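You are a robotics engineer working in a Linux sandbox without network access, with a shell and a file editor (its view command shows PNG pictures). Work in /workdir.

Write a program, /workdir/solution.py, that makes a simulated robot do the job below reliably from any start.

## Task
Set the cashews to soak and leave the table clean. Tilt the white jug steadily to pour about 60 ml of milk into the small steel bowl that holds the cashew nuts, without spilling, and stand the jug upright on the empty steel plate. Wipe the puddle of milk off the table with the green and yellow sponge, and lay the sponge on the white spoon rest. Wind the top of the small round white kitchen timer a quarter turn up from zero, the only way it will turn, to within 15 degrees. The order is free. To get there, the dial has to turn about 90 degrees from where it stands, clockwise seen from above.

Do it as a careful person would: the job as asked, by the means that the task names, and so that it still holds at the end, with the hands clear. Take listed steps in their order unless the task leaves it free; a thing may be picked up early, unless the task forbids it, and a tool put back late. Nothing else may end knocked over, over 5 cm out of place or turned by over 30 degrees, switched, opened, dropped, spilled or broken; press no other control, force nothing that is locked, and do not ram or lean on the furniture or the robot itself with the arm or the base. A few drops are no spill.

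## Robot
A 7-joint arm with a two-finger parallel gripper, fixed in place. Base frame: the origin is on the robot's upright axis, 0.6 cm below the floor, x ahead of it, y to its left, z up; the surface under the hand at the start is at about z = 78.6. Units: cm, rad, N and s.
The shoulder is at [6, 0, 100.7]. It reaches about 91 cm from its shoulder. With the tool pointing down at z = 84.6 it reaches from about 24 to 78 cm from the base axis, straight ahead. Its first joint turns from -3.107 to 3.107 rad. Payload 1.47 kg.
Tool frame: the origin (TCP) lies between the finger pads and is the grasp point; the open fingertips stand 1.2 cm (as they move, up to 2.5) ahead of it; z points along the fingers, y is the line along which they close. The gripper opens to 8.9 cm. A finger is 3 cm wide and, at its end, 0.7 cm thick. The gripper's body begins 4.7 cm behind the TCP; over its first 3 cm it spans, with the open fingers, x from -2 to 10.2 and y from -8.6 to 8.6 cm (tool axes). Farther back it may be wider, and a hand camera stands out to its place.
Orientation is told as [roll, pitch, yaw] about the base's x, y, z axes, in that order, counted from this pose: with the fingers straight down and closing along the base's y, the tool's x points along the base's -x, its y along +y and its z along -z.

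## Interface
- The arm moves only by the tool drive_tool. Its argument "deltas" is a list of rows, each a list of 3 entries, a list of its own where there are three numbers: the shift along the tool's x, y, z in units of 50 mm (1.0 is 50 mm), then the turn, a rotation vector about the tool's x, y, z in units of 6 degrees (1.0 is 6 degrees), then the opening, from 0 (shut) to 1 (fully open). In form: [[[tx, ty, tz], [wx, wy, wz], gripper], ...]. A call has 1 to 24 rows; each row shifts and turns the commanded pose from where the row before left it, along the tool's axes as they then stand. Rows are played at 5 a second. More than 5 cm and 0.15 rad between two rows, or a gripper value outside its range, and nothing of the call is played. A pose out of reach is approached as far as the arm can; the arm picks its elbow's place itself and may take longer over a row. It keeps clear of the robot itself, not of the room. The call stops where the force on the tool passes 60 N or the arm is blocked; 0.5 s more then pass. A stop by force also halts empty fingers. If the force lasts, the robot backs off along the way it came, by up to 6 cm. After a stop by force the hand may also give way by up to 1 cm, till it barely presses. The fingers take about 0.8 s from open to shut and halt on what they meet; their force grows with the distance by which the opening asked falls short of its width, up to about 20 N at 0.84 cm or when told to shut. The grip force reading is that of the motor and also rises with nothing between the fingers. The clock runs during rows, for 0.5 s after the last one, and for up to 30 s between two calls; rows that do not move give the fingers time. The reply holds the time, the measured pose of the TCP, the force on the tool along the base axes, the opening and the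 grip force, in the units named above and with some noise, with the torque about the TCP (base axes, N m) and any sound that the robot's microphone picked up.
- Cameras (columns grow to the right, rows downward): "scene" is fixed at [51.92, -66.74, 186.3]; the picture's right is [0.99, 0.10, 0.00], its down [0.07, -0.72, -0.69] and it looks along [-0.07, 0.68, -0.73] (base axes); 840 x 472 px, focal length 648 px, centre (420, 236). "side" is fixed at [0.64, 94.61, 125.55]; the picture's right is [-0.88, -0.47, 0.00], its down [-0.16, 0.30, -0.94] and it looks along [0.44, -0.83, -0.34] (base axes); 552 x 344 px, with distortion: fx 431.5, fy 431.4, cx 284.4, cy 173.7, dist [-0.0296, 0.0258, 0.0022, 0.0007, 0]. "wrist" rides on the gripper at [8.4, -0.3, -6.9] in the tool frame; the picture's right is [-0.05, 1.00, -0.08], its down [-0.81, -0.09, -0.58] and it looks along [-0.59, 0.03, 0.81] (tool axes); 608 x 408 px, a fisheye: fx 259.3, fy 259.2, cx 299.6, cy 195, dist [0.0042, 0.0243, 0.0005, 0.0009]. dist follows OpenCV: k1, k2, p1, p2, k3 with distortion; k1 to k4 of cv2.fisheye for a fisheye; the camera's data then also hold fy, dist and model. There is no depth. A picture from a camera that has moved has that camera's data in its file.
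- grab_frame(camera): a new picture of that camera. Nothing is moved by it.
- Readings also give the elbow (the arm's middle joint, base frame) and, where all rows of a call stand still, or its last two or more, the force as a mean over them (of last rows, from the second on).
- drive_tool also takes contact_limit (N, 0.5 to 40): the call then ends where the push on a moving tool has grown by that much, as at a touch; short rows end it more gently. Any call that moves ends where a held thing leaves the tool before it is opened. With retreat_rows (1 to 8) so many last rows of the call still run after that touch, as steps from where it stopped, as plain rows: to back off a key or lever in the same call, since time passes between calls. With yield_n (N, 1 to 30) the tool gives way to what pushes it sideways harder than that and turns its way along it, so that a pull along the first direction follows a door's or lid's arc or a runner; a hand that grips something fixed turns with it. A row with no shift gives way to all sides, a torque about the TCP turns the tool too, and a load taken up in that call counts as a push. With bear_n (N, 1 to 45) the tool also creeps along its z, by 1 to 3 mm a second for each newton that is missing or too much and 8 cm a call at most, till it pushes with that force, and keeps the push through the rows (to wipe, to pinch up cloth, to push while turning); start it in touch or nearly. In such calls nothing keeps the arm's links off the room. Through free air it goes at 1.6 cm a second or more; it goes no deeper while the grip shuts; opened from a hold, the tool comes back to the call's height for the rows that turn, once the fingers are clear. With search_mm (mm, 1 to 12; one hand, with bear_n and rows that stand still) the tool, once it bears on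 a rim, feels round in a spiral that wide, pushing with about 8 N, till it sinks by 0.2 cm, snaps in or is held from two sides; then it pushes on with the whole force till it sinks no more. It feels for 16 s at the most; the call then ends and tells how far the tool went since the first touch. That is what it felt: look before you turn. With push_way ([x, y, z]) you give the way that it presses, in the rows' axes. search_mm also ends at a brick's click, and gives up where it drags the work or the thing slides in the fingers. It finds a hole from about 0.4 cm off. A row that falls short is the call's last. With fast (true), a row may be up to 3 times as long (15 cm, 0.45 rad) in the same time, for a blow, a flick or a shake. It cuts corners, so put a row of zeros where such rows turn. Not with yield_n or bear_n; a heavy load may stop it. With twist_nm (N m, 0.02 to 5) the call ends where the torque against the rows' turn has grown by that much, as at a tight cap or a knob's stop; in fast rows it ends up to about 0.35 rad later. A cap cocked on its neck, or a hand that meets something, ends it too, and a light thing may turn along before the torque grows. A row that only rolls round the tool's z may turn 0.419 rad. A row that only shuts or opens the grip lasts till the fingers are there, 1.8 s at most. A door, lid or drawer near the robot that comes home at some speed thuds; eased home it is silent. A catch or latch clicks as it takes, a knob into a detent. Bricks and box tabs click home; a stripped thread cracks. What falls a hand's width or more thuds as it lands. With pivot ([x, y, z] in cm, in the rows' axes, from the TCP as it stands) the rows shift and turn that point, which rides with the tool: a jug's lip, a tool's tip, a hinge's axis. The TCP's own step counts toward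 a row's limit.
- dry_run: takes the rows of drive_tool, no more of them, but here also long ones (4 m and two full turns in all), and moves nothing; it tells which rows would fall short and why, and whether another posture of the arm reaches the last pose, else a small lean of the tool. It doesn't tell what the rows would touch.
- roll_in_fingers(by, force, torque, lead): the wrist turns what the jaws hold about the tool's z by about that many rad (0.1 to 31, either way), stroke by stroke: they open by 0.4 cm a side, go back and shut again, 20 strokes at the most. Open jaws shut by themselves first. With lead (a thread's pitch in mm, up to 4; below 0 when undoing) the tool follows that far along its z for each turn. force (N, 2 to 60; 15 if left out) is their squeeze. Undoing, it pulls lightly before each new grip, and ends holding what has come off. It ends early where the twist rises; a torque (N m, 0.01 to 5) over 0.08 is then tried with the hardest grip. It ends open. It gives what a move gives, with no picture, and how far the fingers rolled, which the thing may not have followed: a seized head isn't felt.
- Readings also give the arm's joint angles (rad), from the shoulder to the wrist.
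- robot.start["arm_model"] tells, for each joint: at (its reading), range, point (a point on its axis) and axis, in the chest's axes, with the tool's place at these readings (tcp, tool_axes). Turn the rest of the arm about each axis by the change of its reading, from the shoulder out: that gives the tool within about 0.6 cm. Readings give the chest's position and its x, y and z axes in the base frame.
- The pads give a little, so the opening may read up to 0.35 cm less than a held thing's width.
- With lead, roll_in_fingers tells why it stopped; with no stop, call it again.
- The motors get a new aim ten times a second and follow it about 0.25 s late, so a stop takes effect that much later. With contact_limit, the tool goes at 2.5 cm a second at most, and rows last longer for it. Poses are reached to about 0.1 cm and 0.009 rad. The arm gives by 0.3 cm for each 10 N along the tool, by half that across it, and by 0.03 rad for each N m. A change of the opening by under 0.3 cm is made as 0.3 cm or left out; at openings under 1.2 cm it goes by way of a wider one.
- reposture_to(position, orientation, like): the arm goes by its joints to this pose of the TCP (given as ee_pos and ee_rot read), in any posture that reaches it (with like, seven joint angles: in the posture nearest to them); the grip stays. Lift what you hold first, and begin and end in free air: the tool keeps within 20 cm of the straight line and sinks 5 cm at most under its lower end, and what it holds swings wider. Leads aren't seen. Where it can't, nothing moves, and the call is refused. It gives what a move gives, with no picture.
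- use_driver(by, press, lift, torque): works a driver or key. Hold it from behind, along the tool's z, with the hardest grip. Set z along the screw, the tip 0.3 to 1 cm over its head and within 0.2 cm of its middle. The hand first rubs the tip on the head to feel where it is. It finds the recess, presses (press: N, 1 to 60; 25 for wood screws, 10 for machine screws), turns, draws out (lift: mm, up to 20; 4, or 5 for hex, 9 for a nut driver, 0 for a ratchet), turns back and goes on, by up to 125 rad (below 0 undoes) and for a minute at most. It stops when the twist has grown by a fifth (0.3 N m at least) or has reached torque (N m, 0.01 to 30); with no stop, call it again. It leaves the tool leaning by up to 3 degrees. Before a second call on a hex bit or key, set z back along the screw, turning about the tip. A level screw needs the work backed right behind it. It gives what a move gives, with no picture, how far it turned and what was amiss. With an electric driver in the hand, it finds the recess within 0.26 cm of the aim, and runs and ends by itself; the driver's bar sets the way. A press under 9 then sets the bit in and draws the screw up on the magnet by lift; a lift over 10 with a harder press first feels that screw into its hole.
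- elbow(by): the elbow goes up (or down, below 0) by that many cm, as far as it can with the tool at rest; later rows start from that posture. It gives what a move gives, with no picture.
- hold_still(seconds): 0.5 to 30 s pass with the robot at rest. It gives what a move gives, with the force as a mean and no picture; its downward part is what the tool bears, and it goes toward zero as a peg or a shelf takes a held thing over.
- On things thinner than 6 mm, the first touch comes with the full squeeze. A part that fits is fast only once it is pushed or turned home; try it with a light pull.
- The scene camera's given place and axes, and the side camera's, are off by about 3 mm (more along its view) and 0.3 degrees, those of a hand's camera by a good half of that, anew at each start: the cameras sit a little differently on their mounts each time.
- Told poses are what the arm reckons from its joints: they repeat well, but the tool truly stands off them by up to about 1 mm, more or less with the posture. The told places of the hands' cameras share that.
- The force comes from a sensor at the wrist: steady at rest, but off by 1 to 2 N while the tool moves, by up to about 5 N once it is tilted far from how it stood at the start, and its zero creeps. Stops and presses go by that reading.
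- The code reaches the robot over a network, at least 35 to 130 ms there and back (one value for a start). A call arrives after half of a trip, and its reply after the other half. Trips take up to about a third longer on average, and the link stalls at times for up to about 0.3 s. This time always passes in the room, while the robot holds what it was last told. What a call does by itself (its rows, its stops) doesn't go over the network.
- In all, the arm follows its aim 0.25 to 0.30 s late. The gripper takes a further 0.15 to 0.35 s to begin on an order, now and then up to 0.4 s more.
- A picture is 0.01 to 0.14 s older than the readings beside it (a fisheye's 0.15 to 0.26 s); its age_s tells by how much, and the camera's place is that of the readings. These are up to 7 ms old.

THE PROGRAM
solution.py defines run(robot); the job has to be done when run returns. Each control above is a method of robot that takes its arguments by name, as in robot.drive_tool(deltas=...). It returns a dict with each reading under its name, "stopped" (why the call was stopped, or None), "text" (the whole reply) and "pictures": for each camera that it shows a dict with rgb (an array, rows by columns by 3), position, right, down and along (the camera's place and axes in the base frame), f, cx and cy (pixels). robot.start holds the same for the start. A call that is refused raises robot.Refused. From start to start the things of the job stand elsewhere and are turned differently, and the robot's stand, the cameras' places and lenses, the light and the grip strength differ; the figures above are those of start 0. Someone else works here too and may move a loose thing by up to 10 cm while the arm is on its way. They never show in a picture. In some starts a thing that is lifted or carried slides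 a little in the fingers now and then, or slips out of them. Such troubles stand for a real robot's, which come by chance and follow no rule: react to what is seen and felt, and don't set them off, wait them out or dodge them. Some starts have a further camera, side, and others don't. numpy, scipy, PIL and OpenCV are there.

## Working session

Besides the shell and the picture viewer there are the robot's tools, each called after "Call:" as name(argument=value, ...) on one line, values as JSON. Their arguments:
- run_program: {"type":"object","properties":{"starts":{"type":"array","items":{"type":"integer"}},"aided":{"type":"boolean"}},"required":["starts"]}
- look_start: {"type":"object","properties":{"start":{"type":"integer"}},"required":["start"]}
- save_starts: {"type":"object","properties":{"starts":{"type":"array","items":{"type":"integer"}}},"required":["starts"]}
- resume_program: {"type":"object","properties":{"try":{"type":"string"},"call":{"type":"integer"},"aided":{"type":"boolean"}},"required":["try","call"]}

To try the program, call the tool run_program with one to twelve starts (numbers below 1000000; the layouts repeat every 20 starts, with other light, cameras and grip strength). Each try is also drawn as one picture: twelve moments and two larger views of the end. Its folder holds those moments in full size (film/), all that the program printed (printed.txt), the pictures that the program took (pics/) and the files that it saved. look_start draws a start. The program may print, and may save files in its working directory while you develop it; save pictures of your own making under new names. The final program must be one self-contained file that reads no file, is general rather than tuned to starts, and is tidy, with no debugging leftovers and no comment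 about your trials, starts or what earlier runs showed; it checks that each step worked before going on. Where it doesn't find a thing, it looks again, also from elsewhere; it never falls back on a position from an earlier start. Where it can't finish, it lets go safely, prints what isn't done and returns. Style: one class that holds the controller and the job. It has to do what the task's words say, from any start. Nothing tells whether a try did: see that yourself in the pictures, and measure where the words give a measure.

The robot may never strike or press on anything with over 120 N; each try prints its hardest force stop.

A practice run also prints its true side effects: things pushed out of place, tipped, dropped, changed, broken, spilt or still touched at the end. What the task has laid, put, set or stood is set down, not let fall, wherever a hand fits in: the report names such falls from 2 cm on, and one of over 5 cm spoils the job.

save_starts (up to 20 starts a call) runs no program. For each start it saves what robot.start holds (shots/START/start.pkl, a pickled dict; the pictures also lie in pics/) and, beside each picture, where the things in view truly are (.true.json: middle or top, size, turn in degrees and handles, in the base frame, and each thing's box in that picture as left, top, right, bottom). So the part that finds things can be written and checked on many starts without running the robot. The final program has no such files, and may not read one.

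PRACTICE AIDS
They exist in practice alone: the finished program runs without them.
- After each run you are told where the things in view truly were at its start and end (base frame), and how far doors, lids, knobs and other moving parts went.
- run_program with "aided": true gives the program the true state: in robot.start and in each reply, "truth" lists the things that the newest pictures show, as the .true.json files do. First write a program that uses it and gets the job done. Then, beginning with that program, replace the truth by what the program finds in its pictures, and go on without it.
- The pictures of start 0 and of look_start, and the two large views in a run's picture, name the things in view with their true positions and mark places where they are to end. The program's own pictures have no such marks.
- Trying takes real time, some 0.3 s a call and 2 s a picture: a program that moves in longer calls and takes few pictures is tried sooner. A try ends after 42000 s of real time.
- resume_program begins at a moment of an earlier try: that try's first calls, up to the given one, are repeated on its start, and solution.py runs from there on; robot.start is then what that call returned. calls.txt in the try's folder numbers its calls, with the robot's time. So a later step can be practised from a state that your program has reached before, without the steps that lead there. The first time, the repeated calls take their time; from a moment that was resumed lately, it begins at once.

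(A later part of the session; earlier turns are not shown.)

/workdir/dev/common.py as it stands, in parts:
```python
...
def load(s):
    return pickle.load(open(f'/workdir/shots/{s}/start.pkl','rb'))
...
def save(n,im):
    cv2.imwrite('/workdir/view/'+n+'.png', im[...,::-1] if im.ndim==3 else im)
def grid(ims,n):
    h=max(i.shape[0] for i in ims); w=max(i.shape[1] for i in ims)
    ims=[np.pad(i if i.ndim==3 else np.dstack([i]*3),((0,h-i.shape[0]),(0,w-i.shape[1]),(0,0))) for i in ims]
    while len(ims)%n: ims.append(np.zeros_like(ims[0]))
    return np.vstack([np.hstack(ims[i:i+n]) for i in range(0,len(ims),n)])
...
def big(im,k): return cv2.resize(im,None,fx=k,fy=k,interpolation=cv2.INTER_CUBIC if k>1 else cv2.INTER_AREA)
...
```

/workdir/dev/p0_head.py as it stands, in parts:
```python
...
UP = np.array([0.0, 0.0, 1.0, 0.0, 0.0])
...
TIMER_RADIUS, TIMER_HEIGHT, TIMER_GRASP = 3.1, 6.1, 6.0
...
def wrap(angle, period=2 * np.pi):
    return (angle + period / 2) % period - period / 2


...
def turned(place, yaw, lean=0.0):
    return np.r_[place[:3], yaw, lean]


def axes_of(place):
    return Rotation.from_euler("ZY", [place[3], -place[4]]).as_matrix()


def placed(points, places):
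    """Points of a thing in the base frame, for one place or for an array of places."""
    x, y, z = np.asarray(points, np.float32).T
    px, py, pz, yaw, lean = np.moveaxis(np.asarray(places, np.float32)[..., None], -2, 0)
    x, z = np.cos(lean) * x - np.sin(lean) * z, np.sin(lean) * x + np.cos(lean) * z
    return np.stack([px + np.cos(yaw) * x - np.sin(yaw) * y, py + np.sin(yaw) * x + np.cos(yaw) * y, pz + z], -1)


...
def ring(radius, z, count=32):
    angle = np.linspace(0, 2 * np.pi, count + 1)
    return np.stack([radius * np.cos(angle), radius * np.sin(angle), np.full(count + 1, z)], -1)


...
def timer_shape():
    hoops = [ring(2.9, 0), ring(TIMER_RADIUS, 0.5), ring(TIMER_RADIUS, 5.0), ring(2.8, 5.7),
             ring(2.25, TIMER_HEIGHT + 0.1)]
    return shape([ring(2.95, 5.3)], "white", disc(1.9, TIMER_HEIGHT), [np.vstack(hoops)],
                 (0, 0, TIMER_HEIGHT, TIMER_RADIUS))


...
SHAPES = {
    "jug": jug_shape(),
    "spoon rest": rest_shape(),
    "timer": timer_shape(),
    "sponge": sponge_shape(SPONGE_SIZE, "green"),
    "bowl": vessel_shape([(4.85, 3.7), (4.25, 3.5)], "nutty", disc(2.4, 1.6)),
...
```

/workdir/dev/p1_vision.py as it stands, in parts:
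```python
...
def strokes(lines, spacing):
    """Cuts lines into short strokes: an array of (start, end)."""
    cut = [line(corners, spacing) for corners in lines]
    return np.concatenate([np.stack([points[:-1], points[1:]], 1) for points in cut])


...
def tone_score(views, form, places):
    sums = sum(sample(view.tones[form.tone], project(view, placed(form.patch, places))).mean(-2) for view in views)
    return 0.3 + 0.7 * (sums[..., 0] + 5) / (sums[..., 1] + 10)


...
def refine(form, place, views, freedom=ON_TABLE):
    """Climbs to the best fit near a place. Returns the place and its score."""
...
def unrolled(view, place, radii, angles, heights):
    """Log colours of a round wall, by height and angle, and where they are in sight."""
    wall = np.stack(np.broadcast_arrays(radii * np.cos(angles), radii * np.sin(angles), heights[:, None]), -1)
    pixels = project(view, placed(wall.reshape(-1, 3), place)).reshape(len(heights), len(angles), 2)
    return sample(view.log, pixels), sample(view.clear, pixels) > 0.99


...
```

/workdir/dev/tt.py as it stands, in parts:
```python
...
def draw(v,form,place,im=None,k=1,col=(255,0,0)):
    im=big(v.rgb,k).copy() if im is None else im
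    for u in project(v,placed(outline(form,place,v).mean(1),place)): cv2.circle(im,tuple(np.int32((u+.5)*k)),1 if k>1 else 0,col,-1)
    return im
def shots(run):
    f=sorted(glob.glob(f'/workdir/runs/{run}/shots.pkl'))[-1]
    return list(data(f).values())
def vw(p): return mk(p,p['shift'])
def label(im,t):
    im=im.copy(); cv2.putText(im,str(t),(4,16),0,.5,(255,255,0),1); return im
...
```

```bash
cd /workdir/dev; cat dbg.py; cat tt.py; cat ed.py; cat x4.py x5.py; cat t12.py; ls /workdir /workdir/runs* | head -80
```

```text
# ======================= dev only
import pickle, traceback, time
LOG=[]; SHOTS=[]
def log(*a):
    LOG.append(' '.join(str(np.round(np.float64(x),2).tolist()) if isinstance(x,(np.ndarray,float,np.floating)) else str(x) for x in a))
class Dev(Cook):
    T={}
    def tr(self,reply):
        tr=reply.get('truth'); now={}
        for t in ((tr['things'] if isinstance(tr,dict) else tr) if tr else []):
            o=self.T.get(t['name'])
            if o and t['name'] not in('cashew','plantain slice') and apart(o['centre'],t['centre'])>(1.2 if t['name'] in('dial','kitchen timer') else .6) and not (getattr(self,'held',None) and self.held.name in t['name']):
                log('  !!MOVED',t['name'],o['centre'],t['centre'],o.get('yaw'),t.get('yaw'),'hand',self.pose)
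            self.T[t['name']]=now[t['name']]=t
        return now
    def note(self,reply):
        self.reply=reply
        if reply.get('stopped') and 'as much as was asked' not in reply['stopped']: log('  !!stopped',reply['stopped'],reply['ee_pos'],reply['contact_force'],reply['opening'],reply['grip_force'])
        if reply.get('sound'): log('  sound',reply['sound'])
        r=super().note(reply); self.tr(reply)
        return r
    def picture(self,camera):
        self.note(self.robot.hold_still(seconds=0.5))
        o=self.robot.grab_frame(camera=camera); now=self.tr(o); p=o['pictures'][camera]
        q=dict(p); q['rgb']=cv2.imencode('.png',p['rgb'])[1]; q['tool']=(self.pose[:3],self.axes*HAND_TO_TOOL); q['pose']=self.pose; q['opening']=self.opening; q['truth']=dict(self.T); q['now']=now
        q['tag']=len(SHOTS); q['by']=[f.name for f in traceback.extract_stack() if hasattr(Cook,f.name)][2:-1]; q['shift']=self.camera_shift[camera].copy(); q['places']={k:v.copy() for k,v in self.places.items()}; q['puddle']=self.puddle; q['table']=self.table
        q['held']=self.held and dict(vars(self.held)); q['joints']=self.joints; SHOTS.append(q)
        return p
    def follow(self,poses,**k):
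        super().follow(poses,**k); e=self.pose-poses[-1]; e[3]=wrap(e[3])
        if np.abs(e*(1,1,1,15,15)).max()>.45 and not 0<self.wound: log('  off',e,self.joints,k,self.reply['contact_force'])
        if (np.minimum(self.joints-self.arm.low,self.arm.high-self.joints)<.08).any(): log('  limit',self.joints)
    def inhand(self):
        t=self.T.get({'jug':'milk jug'}.get(self.held.name,self.held.name)) if self.held else None
        return ('true',(np.array(t['centre'])-self.pose[:3])@self.axes-([1.83,0,5] if self.held.name=='jug' else [0,0,1.58]),t.get('tilt'),'lean',np.degrees(self.pose[4])) if t else ()
    def track(self,name,views):
        r=super().track(name,views); self.sc=refine(self.shapes[name],self.places[name],views)[1]; self.cam='w' if views[0].fisheye else 'S'; return r
def traced(name):
    f=getattr(Dev,name)
    def g(self,*a,**k):
        args=[x for x in a if isinstance(x,(str,float,int))]
        try: r=f(self,*a,**k)
        except (RuntimeError,LookupError) as e: log(self.reply['clock'],name,*args,'!!RAISED',repr(e)); raise
        except Exception as e: log(self.reply['clock'],name,*args,'!!BUG',traceback.format_exc()); raise
        x=[]
        if name=='first_look': x=[sorted(set(GOOD_FIT)-set(self.places)),self.puddle is None,self.table]
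        if name=='track': x=[self.places.get(a[0])[:4],self.sc,self.cam]
        if name in('check_hold','lift'): x=[self.held.place,'op',self.opening,self.reply['grip_force'],*self.inhand()]
        if name in('touch_down',): x=[self.pose[2]-self.table,self.reply['contact_force'],self.opening,self.reply['grip_force']]
        if name=='align_scene_camera': x=['milk',self.milk,'table',self.table,self.T.get('steel serving plate',{}).get('foot_top_z'),self.camera_shift['scene']]
        if name=='carry': x=[self.pose-self.table*UP,'q',self.joints]
        if name=='turn_dial': x=[np.degrees(self.wound)]
        log(self.reply['clock'],'#%d'%(len(SHOTS)-1),name,*args,'->',r if isinstance(r,(float,np.floating,bool,np.bool_)) else '',*x)
        return r
    g.__name__=name; setattr(Dev,name,g)
for n in 'first_look seek_puddle track check_hold lift touch_down align_scene_camera bring_jug_to_bowl carry pour_milk soak_cashews stand_jug find_puddle rub_puddle wipe_puddle lay_sponge find_index turn_dial wind_timer withdraw recover'.split():
    if hasattr(Dev,n): traced(n)
def run(robot):
    try: Dev(robot).work()
    finally:
        open('log.txt','w').write('\n'.join(LOG)+'\n'); pickle.dump(SHOTS,open('shots.pkl','wb'))
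from common import *
import time
exec(open('/workdir/dev/p0_head.py').read()+open('/workdir/dev/p1_vision.py').read()+open('/workdir/dev/p2_arm.py').read())
def mk(p,shift=np.zeros(3)):
    t,R=p['tool']; F=R*HAND_TO_TOOL
    return make_view(p,[s@F.T+t for s in hand_solids(p['opening'])],F@shift if p.get('model')=='fisheye' else 0)
def tp(T):
    P={k:np.r_[v,0] for k,v in poses(T).items()}
    if 'rest' in P: r=P.pop('rest'); P['spoon rest']=r+5.1*heading(r[3])
    if 'yellow bowl' in T: P['yellow bowl']=np.r_[T['yellow bowl']['centre'][:2],P['jug'][2],0,0]
    return P
def calib(D):
    V=[reframed(make_view(D[k]),D[k]['tool'][0],D[k]['tool'][1]*HAND_TO_TOOL) for k in ('survey0','survey1','survey2')]
    p,s=refine(pads_shape(),np.zeros(5),V,ANY_HEIGHT); return -p[:3]
def draw(v,form,place,im=None,k=1,col=(255,0,0)):
    im=big(v.rgb,k).copy() if im is None else im
    for u in project(v,placed(outline(form,place,v).mean(1),place)): cv2.circle(im,tuple(np.int32((u+.5)*k)),1 if k>1 else 0,col,-1)
    return im
def shots(run):
    f=sorted(glob.glob(f'/workdir/runs/{run}/shots.pkl'))[-1]
    return list(data(f).values())
def vw(p): return mk(p,p['shift'])
def label(im,t):
    im=im.copy(); cv2.putText(im,str(t),(4,16),0,.5,(255,255,0),1); return im
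def vh(p,shift=None):
    t,R=p['tool']; F=R*HAND_TO_TOOL
    return make_view(p,[x@F.T+t for x in hand_solids(p['opening'])+([placed(s,p['held']['place']) for s in SHAPES[p['held']['name']].solids] if p['held'] else [])],F@(p['shift'] if shift is None else shift))
class Ed:
    def __init__(s,f): s.f='/workdir/dev/'+f; s.t=open(s.f).read()
    def __enter__(s): return s
    def __exit__(s,*a):
        if a[0] is None: open(s.f,'w').write(s.t)
    def rep(s,a,b):
        assert s.t.count(a)==1,(s.t.count(a),a); s.t=s.t.replace(a,b)
    def span(s,a,b,new):
        assert s.t.count(a)==1,(s.t.count(a),a); i=s.t.index(a); j=s.t.index(b,i+1); s.t=s.t[:i]+new+s.t[j:]

class Dev(Dev):
    def truth_places(self):
        self.picture('wrist'); T=self.T; j=T['milk jug']; a=np.radians(j['yaw'])
        self.table=T['steel serving plate']['foot_top_z'][0]
        self.places['jug']=np.array([j['centre'][0]-1.83*np.cos(a),j['centre'][1]-1.83*np.sin(a),self.table,a,0])
        self.places['timer']=np.r_[T['dial']['centre'][:2],self.table,0,0]
    def say(self,*a):
        r=self.reply; print(*a,'z %.2f'%(self.pose[2]-self.table),'op',r['opening'],'gf',r['grip_force'],'F',r['contact_force'],'Tz',r['torque'][2])
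    def dial(self):
        self.truth_places(); d=self.T['dial']; print('   dial',{k:v for k,v in d.items() if k in('centre','now','joint','at','state')},self.T.get('kitchen timer',{}).get('yaw'))
    def probe(self,pose,depth,lim=2.5):
        self.play(self.rows(between(self.pose,pose-depth*UP,0.1)),contact_limit=lim)
    def twist(self,angle,push,n=3):
        self.play(self.still_rows(5),bear_n=push); self.say('  pushed')
        for i in range(n):
            s=self.pose; self.play(self.rows(between(s,turned(s,s[3]-angle/n),turn=0.11)),bear_n=push); self.say('  turn')
    def lifttest(self,h=1.2):
        st=self.play(self.rows(between(self.pose,self.pose+h*UP,.2))+self.still_rows(5)); self.say(' lifted',bool(st))
        self.play(self.rows(between(self.pose,self.pose-(h+.1)*UP,.15)),contact_limit=2.5); self.set_fingers(8.9)
    def work(self):
        self.truth_places(); j=self.places['jug']; self.hover(j+13*UP); self.glide(j+6.2*UP,1.0); self.probe(self.pose,1.8); z0=self.pose[2]-self.table; self.say('palm'); self.rise_to(6.2)
        for dyaw,dz in ((0,0),(0,-.15),(.1,0),(.2,0),(.2,.2),(.2,.45),(-.2,0),(.3,0),(.4,0),(-.1,-.15)):
            self.truth_places(); j=self.places['jug']; g=j+(z0+dz)*UP+[0,0,0,dyaw,0]; self.glide(g+.6*UP,.5); self.glide(g,.15); self.play(self.still_rows(2)); self.say('var',dyaw,dz,'yaw',self.T['milk jug']['yaw'])
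            self.set_fingers(7.8); self.set_fingers(5); self.say(' shut'); self.lifttest(); self.rise_to(6.2)
        self.rise_to(14)

class Dev(Dev):
    def truth_places(self):
        self.picture('wrist'); T=self.T; j=T['milk jug']; a=np.radians(j['yaw'])
        self.table=T['steel serving plate']['foot_top_z'][0]
        self.places['jug']=np.array([j['centre'][0]-1.83*np.cos(a),j['centre'][1]-1.83*np.sin(a),self.table,a,0])
        self.places['timer']=np.r_[T['dial']['centre'][:2],self.table,0,0]
    def say(self,*a):
        r=self.reply; print(*a,'z %.2f'%(self.pose[2]-self.table),'op',r['opening'],'gf',r['grip_force'],'F',r['contact_force'],'Tz',r['torque'][2])
    def dial(self):
        self.truth_places(); d=self.T['dial']; print('   dial',{k:v for k,v in d.items() if k in('centre','now','joint','at','state')},self.T.get('kitchen timer',{}).get('yaw'))
    def probe(self,pose,depth,lim=2.5):
        self.play(self.rows(between(self.pose,pose-depth*UP,0.1)),contact_limit=lim)
    def twist(self,angle,push,n=3):
        self.play(self.still_rows(5),bear_n=push); self.say('  pushed')
        for i in range(n):
            s=self.pose; self.play(self.rows(between(s,turned(s,s[3]-angle/n),turn=0.11)),bear_n=push); self.say('  turn')
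    def lifttest(self,h=1.2):
        st=self.play(self.rows(between(self.pose,self.pose+h*UP,.2))+self.still_rows(5)); self.say(' lifted',bool(st))
        self.play(self.rows(between(self.pose,self.pose-(h+.1)*UP,.15)),contact_limit=2.5); self.set_fingers(8.9)
    def goto(self,pos,axes,n,**k):
        rows=[]; p=self.pose[:3]; A=self.axes*HAND_TO_TOOL; B=axes*HAND_TO_TOOL; w=Rotation.from_matrix(A.T@B).as_rotvec()/n
        for i in range(n):
            rows.append([((pos-p)/n@A/5).tolist(),(np.degrees(w)/6).tolist(),self.width/FULL_OPENING]); A=A@Rotation.from_rotvec(w).as_matrix()
        return self.play(rows,**k)
    def work(self):
        self.truth_places(); j=self.places['jug']; self.hover(j+13*UP); self.glide(j+7*UP,1.0)
        for dyaw,roll,back in ((0,10,0),(0,10,.15),(0,10,.3),(0,6,0),(0,14,0),(0,14,.3),(.2,10,0),(.2,10,.2),(0,19,0)):
            self.truth_places(); j=self.places['jug']; A=Rotation.from_euler('ZX',[j[3]+dyaw,np.radians(roll)]).as_matrix(); c=j[:3]+(0,0,3.75)
            d=lambda: 'd %.2f'%((self.pose[:3]-c)@A[:,2])
            self.goto(c+3.2*A[:,2],A,5); self.goto(c+1.2*A[:,2],A,20,contact_limit=2.5)
            if back: self.goto(self.pose[:3]+back*A[:,2],A,2)
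            self.say('var',dyaw,roll,back,'yaw',self.T['milk jug']['yaw'],d())
            self.set_fingers(7.8); self.set_fingers(5); self.say(' shut',d())
            st=self.goto(self.pose[:3]+(0,0,1.5),A,6); self.play(self.still_rows(10)); self.truth_places(); t=self.T['milk jug']; self.say(' lifted',bool(st),'tilt',t['tilt'],'up %.1f'%(t['centre'][2]-5-self.table))
            self.goto(self.pose[:3]-(0,0,1.6),A,10,contact_limit=2.5); self.set_fingers(8.9); self.goto(self.pose[:3]+A[:,2],A,3)
        self.goto(self.pose[:3]+8*A[:,2],A,8)
from tt import *
ims=[]
for r in ('017_start61','017_start66','017_start73','017_start74'):
    S=pickle.load(open(f'/workdir/runs/{r}/shots.pkl','rb'))
    k=[p['tag'] for p in S if 'turn_dial' in p['by'] and 'surround' in p['by']][0]
    for p in S[k-1:k+1]:
        p['rgb']=cv2.imdecode(p['rgb'],1); ims.append(p['rgb'][70:330,150:450])
save('a',grid(ims,4))
/workdir:
dev
pics
runs
shots
solution.py
start0
view

/workdir/runs:
002_start0
003_start0
004_start0
005_start0
006_start0
008_start20
008_start21
008_start22
008_start23
008_start24
008_start25
008_start26
008_start27
008_start28
008_start29
008_start30
008_start31
009_start32
009_start33
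009_start34
009_start35
009_start36
009_start37
009_start38
009_start39
010_start20
010_start28
011_start40
011_start41
011_start42
011_start43
011_start44
011_start45
011_start46
011_start48
012_start40
013_start49
013_start50
013_start51
013_start52
013_start53
013_start54
014_start52
015_start50
015_start52
016_start55
016_start56
016_start57
016_start58
016_start59
016_start60
016_start61
016_start62
016_start63
016_start64
016_start65
016_start66
017_start58
017_start61
017_start63
017_start66
017_start67
017_start68
017_start69
017_start70
017_start71
017_start73
017_start74
017_start75
018_start69
```

```bash
cd /workdir/dev; cat common.py; cat > t13.py <<'E'
from tt import *
ims=[]
for r in ('017_start73','017_start74','016_start57'):
    S=pickle.load(open(f'/workdir/runs/{r}/shots.pkl','rb'))
    ks=[p for p in S if 'wind_timer' in p['by'] and p.get('model')=='fisheye']
    for p in ks: print(r,p['tag'],p['by'],np.round(p['pose']-p['table']*UP,1),p['truth']['dial'].get('now'),p['truth']['kitchen timer']['yaw'])
    ks=[p for p in ks if 'over_timer' in p['by']]
    for p in (ks[0],ks[-1]):
        p['rgb']=cv2.imdecode(p['rgb'],1); ims.append(big(p['rgb'][110:290,210:390],3))
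save('a',grid(ims,3))
E
python t13.py
```

```text
import pickle, json, numpy as np, cv2, glob, os
def load(s):
    return pickle.load(open(f'/workdir/shots/{s}/start.pkl','rb'))
def truth(s):
    d={}
    for c in ('side','wrist','scene'):
        f=f'/workdir/shots/{s}/pics/000_{c}.true.json'
        if os.path.exists(f):
            for t in json.load(open(f))['things']: d[t['name']]=t
    return d
def save(n,im):
    cv2.imwrite('/workdir/view/'+n+'.png', im[...,::-1] if im.ndim==3 else im)
def grid(ims,n):
    h=max(i.shape[0] for i in ims); w=max(i.shape[1] for i in ims)
    ims=[np.pad(i if i.ndim==3 else np.dstack([i]*3),((0,h-i.shape[0]),(0,w-i.shape[1]),(0,0))) for i in ims]
    while len(ims)%n: ims.append(np.zeros_like(ims[0]))
    return np.vstack([np.hstack(ims[i:i+n]) for i in range(0,len(ims),n)])
def rd(f): return cv2.imread(f)[...,::-1].copy()
def pic(f):
    d=json.load(open(f.replace('.png','.json')))
    for k in ('position','right','down','along','dist'):
        if k in d: d[k]=np.array(d[k],float)
    d['rgb']=rd(f); return d
def pics(run,cam='wrist'):
    return sorted(glob.glob(f'/workdir/runs/{run}*/pics/*_{cam}.png'),key=lambda f:int(os.path.basename(f).split('_')[0]))
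def big(im,k): return cv2.resize(im,None,fx=k,fy=k,interpolation=cv2.INTER_CUBIC if k>1 else cv2.INTER_AREA)
def project(cam,P):
    d=np.asarray(P,float)-cam['position']
    x,y,z=d@cam['right'],d@cam['down'],d@cam['along']
    if cam.get('model')=='fisheye':
        r=np.hypot(x,y)+1e-9; t=np.arctan2(r,z); k=cam['dist']; t2=t*t
        s=t*(1+t2*(k[0]+t2*(k[1]+t2*(k[2]+t2*k[3]))))/r
        u,v=x*s,y*s
    else:
        z=np.maximum(z,1e-3); u,v=x/z,y/z
        if 'dist' in cam:
            k1,k2,p1,p2,k3=cam['dist']; r=u*u+v*v; g=1+r*(k1+r*(k2+r*k3))
            u,v=u*g+2*p1*u*v+p2*(r+2*u*u),v*g+p1*(r+2*v*v)+2*p2*u*v
    return np.stack([cam['f']*u+cam['cx'],cam.get('fy',cam['f'])*v+cam['cy']],-1)
def plane(cam,o,ex,ey,xr,yr,res):
    X,Y=np.meshgrid(np.arange(xr[0],xr[1],res),np.arange(yr[1],yr[0],-res))
    P=np.array(o)+X[...,None]*np.array(ex)+Y[...,None]*np.array(ey)
    uv=project(cam,P).astype(np.float32)
    return cv2.remap(cam['rgb'],uv[...,0],uv[...,1],cv2.INTER_CUBIC)
def ticks(im,xr,yr,res):
    im=im.copy()
    for x in range(int(np.ceil(xr[0])),int(xr[1])+1):
        for y in range(int(np.ceil(yr[0])),int(yr[1])+1):
            cv2.circle(im,(int(round((x-xr[0])/res)),int(round((yr[1]-y)/res))),1 if x%5 or y%5 else 3,(255,0,0),-1)
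    return im
def data(f):
    D={}
    for p in pickle.load(open(f,'rb')):
        p['rgb']=cv2.imdecode(p['rgb'],1)
        for k in ('position','right','down','along'): p[k]=np.array(p[k],float)
        D[p['tag']]=p
    return D
def datas(pat='0*'):
    return sorted(glob.glob(f'/workdir/runs/{pat}/data.pkl'))
def poses(T):
    z=T['milk jug']['foot_top_z'][0] if 'steel serving plate' not in T else T['steel serving plate']['foot_top_z'][0]; o={}
    j=T['milk jug']; a=np.radians(j['yaw']); o['jug']=np.array([j['centre'][0]-1.83*np.cos(a),j['centre'][1]-1.83*np.sin(a),z,a])
    for k,n in (('bowl','cashew bowl'),('plate','steel serving plate'),('timer','dial'),('puddle','puddle'),('rest','spoon rest')):
        if n in T: o[k]=np.array([*T[n]['centre'][:2],z,np.radians(T[n].get('yaw',0))])
    t=T['sponge']; k=np.array(t['corners'])[:,:2]
    e=k[1]-k[0] if np.linalg.norm(k[1]-k[0])>np.linalg.norm(k[2]-k[1]) else k[2]-k[1]
    o['sponge']=np.array([*t['centre'][:2],z,np.arctan2(e[1],e[0])])
    return o
def top(p,pose,h,xr,yr,res):
    a=pose[3]; return plane(p,pose[:3]+[0,0,h],[np.cos(a),np.sin(a),0],[-np.sin(a),np.cos(a),0],xr,yr,res)
017_start73 31 ['wind_timer', 'find', 'look'] [26.8 44.2 19.   1.1  0. ] 0.0 59.0
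017_start73 32 ['wind_timer', 'find_index', 'over_timer', 'close_in', 'look'] [27.  44.2  9.   1.1 -0. ] 0.0 59.0
017_start73 33 ['wind_timer', 'find_index', 'over_timer', 'close_in', 'look'] [26.9 44.4  9.   2.2 -0. ] 0.0 59.0
017_start73 34 ['wind_timer', 'find_index', 'over_timer', 'close_in', 'look'] [26.9 44.4  9.   3.2 -0. ] 0.0 59.0
017_start73 35 ['wind_timer', 'find_index', 'over_timer', 'close_in', 'look'] [27.  44.3  9.   3.9  0. ] 0.0 59.0
017_start73 36 ['wind_timer', 'find_index', 'over_timer', 'close_in', 'look'] [27.  44.3  9.   0.1  0. ] 0.0 59.0
017_start73 37 ['wind_timer', 'turn_dial', 'over_timer', 'close_in', 'look'] [26.9 44.3  9.   0.4  0. ] 0.0 59.0
017_start73 38 ['wind_timer', 'turn_dial', 'surround', 'look'] [27.  44.3  6.1  0.4  0. ] 0.0 59.0
017_start73 39 ['wind_timer', 'find_index', 'over_timer', 'close_in', 'look'] [26.9 44.2  9.1 -0.5 -0. ] 89.6 56.0
017_start74 32 ['wind_timer', 'find', 'look'] [ 8.4 38.3 19.   1.5  0. ] 0.0 -28.0
017_start74 33 ['wind_timer', 'find_index', 'over_timer', 'close_in', 'look'] [ 8.4 38.2  9.   1.5 -0. ] 0.0 -28.0
017_start74 34 ['wind_timer', 'find_index', 'over_timer', 'close_in', 'look'] [ 8.5 38.4  9.   2.6  0. ] 0.0 -28.0
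017_start74 35 ['wind_timer', 'find_index', 'over_timer', 'close_in', 'look'] [ 8.4 38.4  9.   3.6 -0. ] 0.0 -28.0
017_start74 36 ['wind_timer', 'turn_dial', 'over_timer', 'close_in', 'look'] [ 8.6 38.4  9.   3.6 -0. ] 0.0 -28.0
017_start74 37 ['wind_timer', 'turn_dial', 'surround', 'look'] [ 8.6 38.4  5.9  3.6  0. ] 0.0 -28.0
017_start74 38 ['wind_timer', 'find_index', 'over_timer', 'close_in', 'look'] [ 8.5 38.3  9.   4.2 -0. ] 91.5 -28.0
016_start57 31 ['wind_timer', 'find', 'look'] [11.8 33.9 19.   1.4 -0. ] 0.0 -72.0
016_start57 32 ['wind_timer', 'find_index', 'over_timer', 'close_in', 'look'] [11.9 34.   9.   1.4 -0. ] 0.0 -72.0
016_start57 33 ['wind_timer', 'find_index', 'over_timer', 'close_in', 'look'] [11.9 33.9  9.   2.4  0. ] 0.0 -72.0
016_start57 34 ['wind_timer', 'find_index', 'over_timer', 'close_in', 'look'] [12.1 34.   8.9  3.5  0. ] 0.0 -72.0
016_start57 35 ['wind_timer', 'turn_dial', 'over_timer', 'close_in', 'look'] [12.2 34.3  9.1  3.5 -0. ] 0.0 -72.0
016_start57 36 ['wind_timer', 'turn_dial', 'surround', 'look'] [12.2 34.2  5.9  3.5 -0. ] 0.0 -72.0
016_start57 37 ['wind_timer', 'find_index', 'over_timer', 'close_in', 'look'] [12.1 34.1  9.   3.5  0. ] 91.4 -72.0
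```

View /workdir/view/a.png

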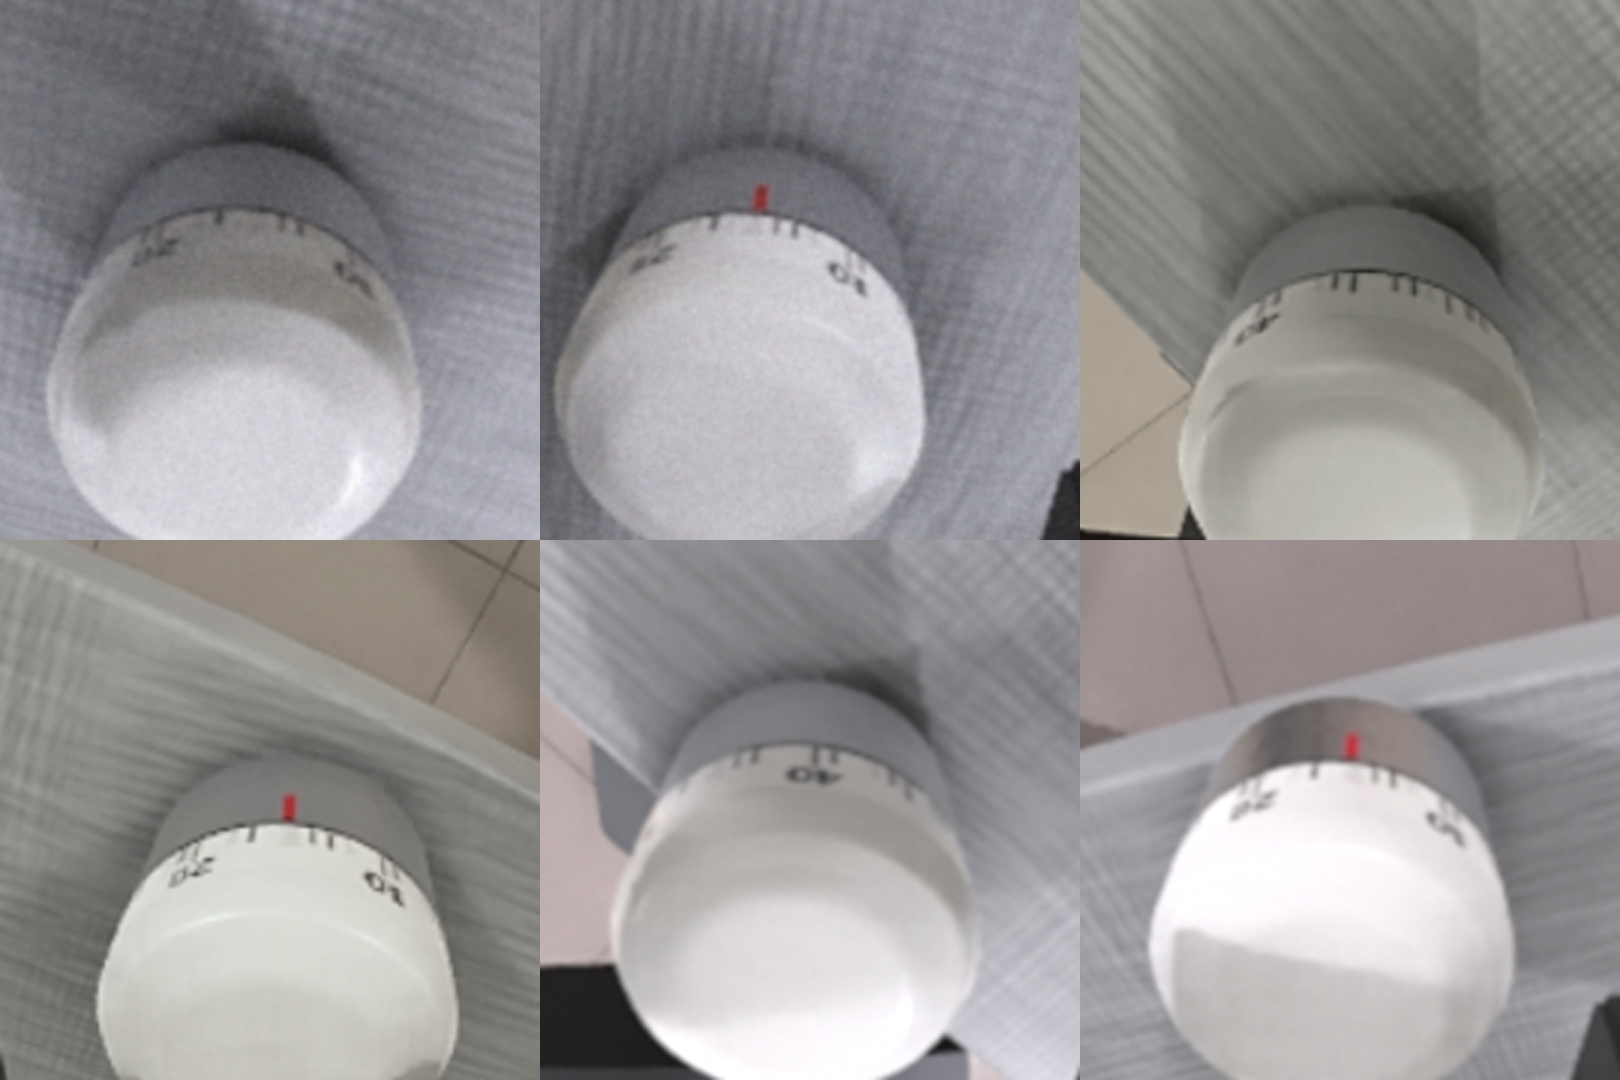

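```bash
cd /workdir/dev; cat > t14.py <<'E'
from tt import *
out=[]
for f in sorted(glob.glob('/workdir/runs/01[3-7]*/shots.pkl')):
    S=pickle.load(open(f,'rb'))
    ks=[p for p in S if 'over_timer' in p['by'] and p.get('model')=='fisheye' and 'timer' in p['places']]
    for p in ks[:14]:
        p['run']=f.split('/')[-2]; out.append(p)
print(len(out)); pickle.dump(out,open('/workdir/view/timer.pkl','wb'))
ims=[]
for p in out:
    T=p['truth']; mark=np.radians(T['kitchen timer']['yaw']-90)
    if abs(wrap(mark-p['pose'][3]))>.6: continue
    q=dict(p); q['rgb']=cv2.imdecode(p['rgb'],1); v=vw(q)
    pl,s=refine(SHAPES['timer'],p['places']['timer'],[v])
    c,cl=unrolled(v,turned(pl,0),TIMER_RADIUS,mark+np.radians(np.arange(-80,80,.5)),np.arange(5.8,2.4,-.04))
    ims.append(label(np.uint8(np.clip(np.exp(c)-10,0,255)),'%s %.0f'%(p['run'][-2:],T['dial']['now'])))
    if len(ims)>=55: break
save('a',grid(ims,5))
E
python t14.py
```

```text
238
```

View /workdir/view/a.png

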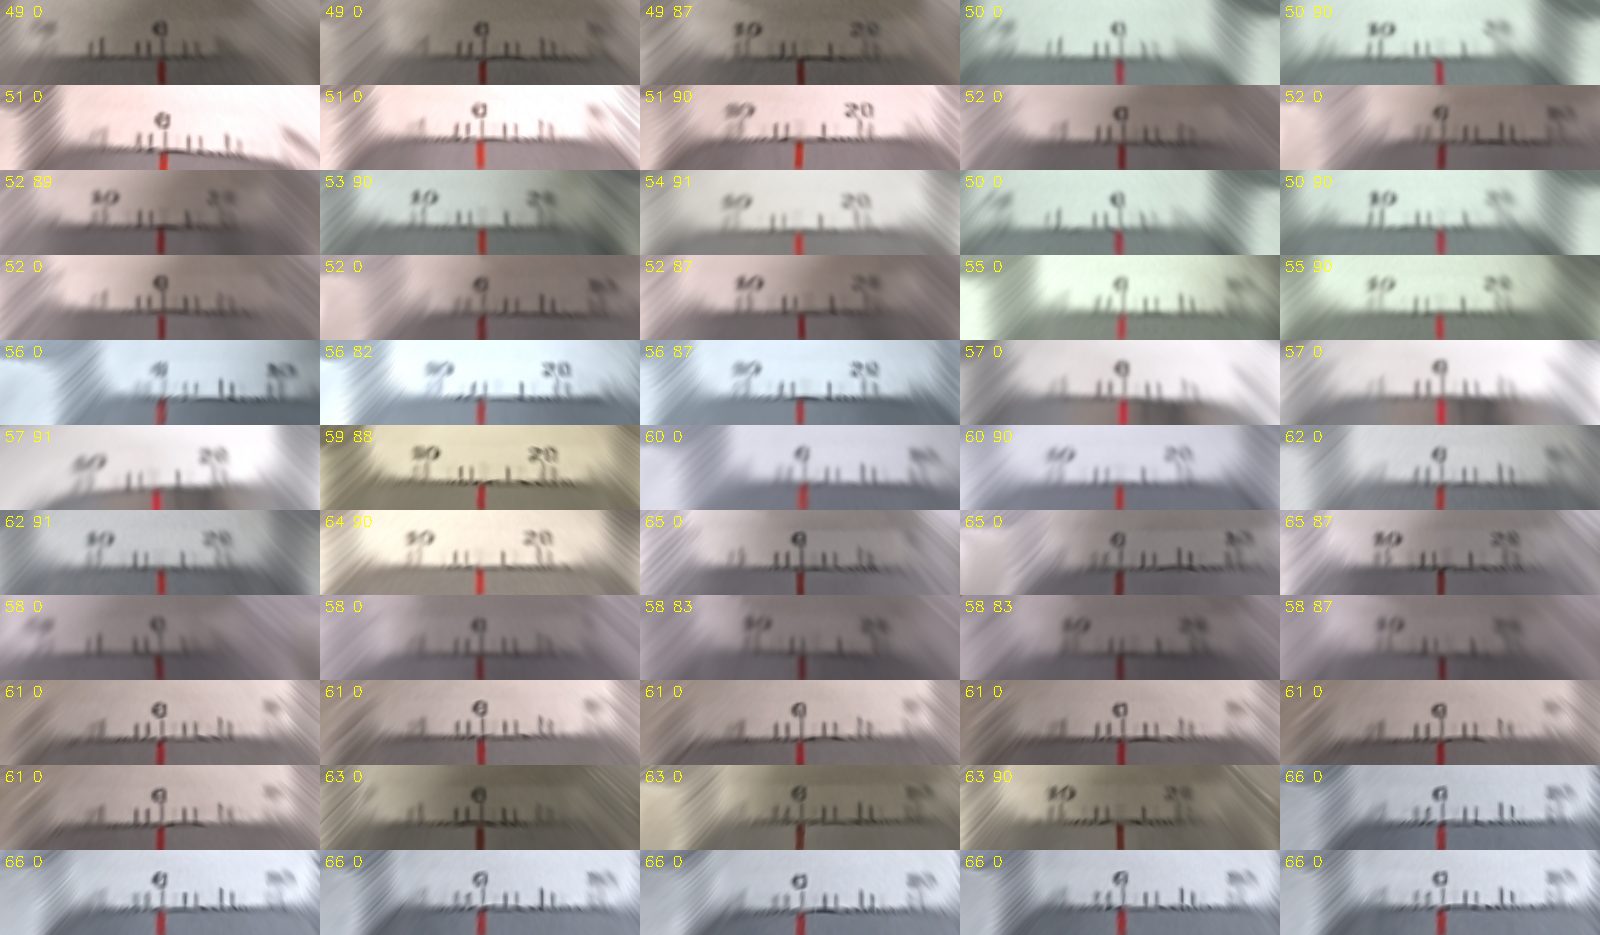

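```bash
cd /workdir/dev; cp p0_head.py old/p0_v4.py; cp p1_vision.py old/p1_v4.py; cp p3_job.py old/p3_v4.py
cat > t15.py <<'E'
from tt import *
import tt
out=pickle.load(open('/workdir/view/timer.pkl','rb'))[::2]
def outline2(form, place, view):
    parts=[outline0(form,place,view)]
    if getattr(form,'belts',None):
        b=strokes(form.belts,0.15); m=placed(b.mean(1),place)
        n=(m-place[:3])[:,:2]; e=(view.eye-m)[:,:2]
        parts.append(b[(n*e).sum(1)>0])
    return np.concatenate(parts)
outline0=outline; tt.outline=outline2
def variant(lines,belts,hoops=None):
    f=timer_shape(); f.lines=lines; f.belts=belts
    if hoops: f.solids=[np.vstack([ring(*h) for h in hoops])]
    return f
F={'old':variant([ring(2.95,5.3)],[]),'seam':variant([ring(2.95,5.3)],[ring(3.1,3.55)]),'seam2':variant([ring(2.95,5.3)],[ring(3.1,3.62)]),'seam3':variant([ring(2.85,5.6)],[ring(3.1,3.58)])}
R={k:[] for k in F}
for p in out:
    q=dict(p); q['rgb']=cv2.imdecode(p['rgb'],1); v=vw(q); T=p['truth']; t=np.r_[T['dial']['centre'][:2],p['table'],0,0]
    A=axes_of(p['pose'])
    for k,f in F.items():
        pl,s=refine(f,t+[.3,-.2,0,0,0],[v]); R[k].append([*((pl-t)[:3]@A)[:2],s])
for k,r in R.items():
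    r=np.array(r); print(k,'mean',r.mean(0).round(2),'std',r.std(0).round(3),'max',np.abs(r[:,:2]).max(0).round(2),'min s',np.sort(r[:,2])[:4].round(2))
print(out[0]['truth']['dial'],out[0]['truth']['kitchen timer'])
E
time python t15.py
```

```text
old mean [0.08 0.02 0.5 ] std [0.267 0.079 0.095] max [1.16 0.36] min s [0.26 0.27 0.27 0.28]
seam mean [0.05 0.01 0.59] std [0.178 0.087 0.119] max [0.71 0.28] min s [0.26 0.27 0.27 0.28]
seam2 mean [0.08 0.01 0.59] std [0.176 0.088 0.115] max [0.73 0.31] min s [0.27 0.27 0.28 0.28]
seam3 mean [0.05 0.01 0.65] std [0.164 0.087 0.131] max [0.73 0.31] min s [0.27 0.28 0.29 0.29]
{'name': 'dial', 'centre': [38.0, 30.1, 82.2], 'moves': 'turns', 'axis': [0.0, 0.0, -1.0], 'pivot': [38.0, 30.1, 81.4], 'now': 0.0, 'shut_open': [0.0, 355.0]} {'name': 'kitchen timer', 'centre': [38.0, 30.1, 79.2], 'size': [6.2, 6.2, 3.4], 'yaw': 84.0, 'tilt': 0, 'foot_top_z': [77.4, 80.9]}
real	0m8.116s
user	0m7.758s
sys	0m0.588s
```

```bash
cd /workdir/dev; cat >> t15.py <<'E'
r=np.array(R['seam3']); ims=[]
idx=list(np.argsort(-np.abs(r[:,0]))[:5])+list(np.argsort(r[:,2])[:7])
for i in idx:
    p=out[i]; q=dict(p); q['rgb']=cv2.imdecode(p['rgb'],1); v=vw(q); T=p['truth']; t=np.r_[T['dial']['centre'][:2],p['table'],0,0]
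    f=F['seam3']; pl,s=refine(f,t+[.3,-.2,0,0,0],[v])
    print(p['run'],p['tag'],r[i].round(2),'tone',tone_score([v],f,pl).round(2),'table',round(p['table'],2),T['kitchen timer']['foot_top_z'],'dial' in p['now'])
    ims.append(label(draw(v,f,pl,k=2)[220:620,400:800],p['run']))
save('a',grid(ims,4))
E
python t15.py | tail -12
```

```text
016_start58 64 [ 0.73 -0.28  0.29] tone 0.98 table 78.2 [77.1, 80.6] True
016_start58 58 [ 0.71 -0.31  0.27] tone 0.96 table 78.2 [77.1, 80.6] True
016_start58 76 [ 0.7  -0.31  0.28] tone 0.98 table 78.2 [77.1, 80.6] True
016_start58 70 [ 0.7  -0.31  0.29] tone 0.98 table 78.2 [77.1, 80.6] True
016_start66 61 [ 0.47 -0.09  0.29] tone 0.99 table 78.2 [77.1, 80.5] True
016_start58 58 [ 0.71 -0.31  0.27] tone 0.96 table 78.2 [77.1, 80.6] True
016_start58 76 [ 0.7  -0.31  0.28] tone 0.98 table 78.2 [77.1, 80.6] True
016_start58 70 [ 0.7  -0.31  0.29] tone 0.98 table 78.2 [77.1, 80.6] True
016_start66 61 [ 0.47 -0.09  0.29] tone 0.99 table 78.2 [77.1, 80.5] True
016_start66 67 [ 0.46 -0.05  0.29] tone 0.99 table 78.2 [77.1, 80.5] True
016_start66 73 [ 0.46 -0.05  0.29] tone 0.99 table 78.2 [77.1, 80.5] True
016_start58 64 [ 0.73 -0.28  0.29] tone 0.98 table 78.2 [77.1, 80.6] True
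```

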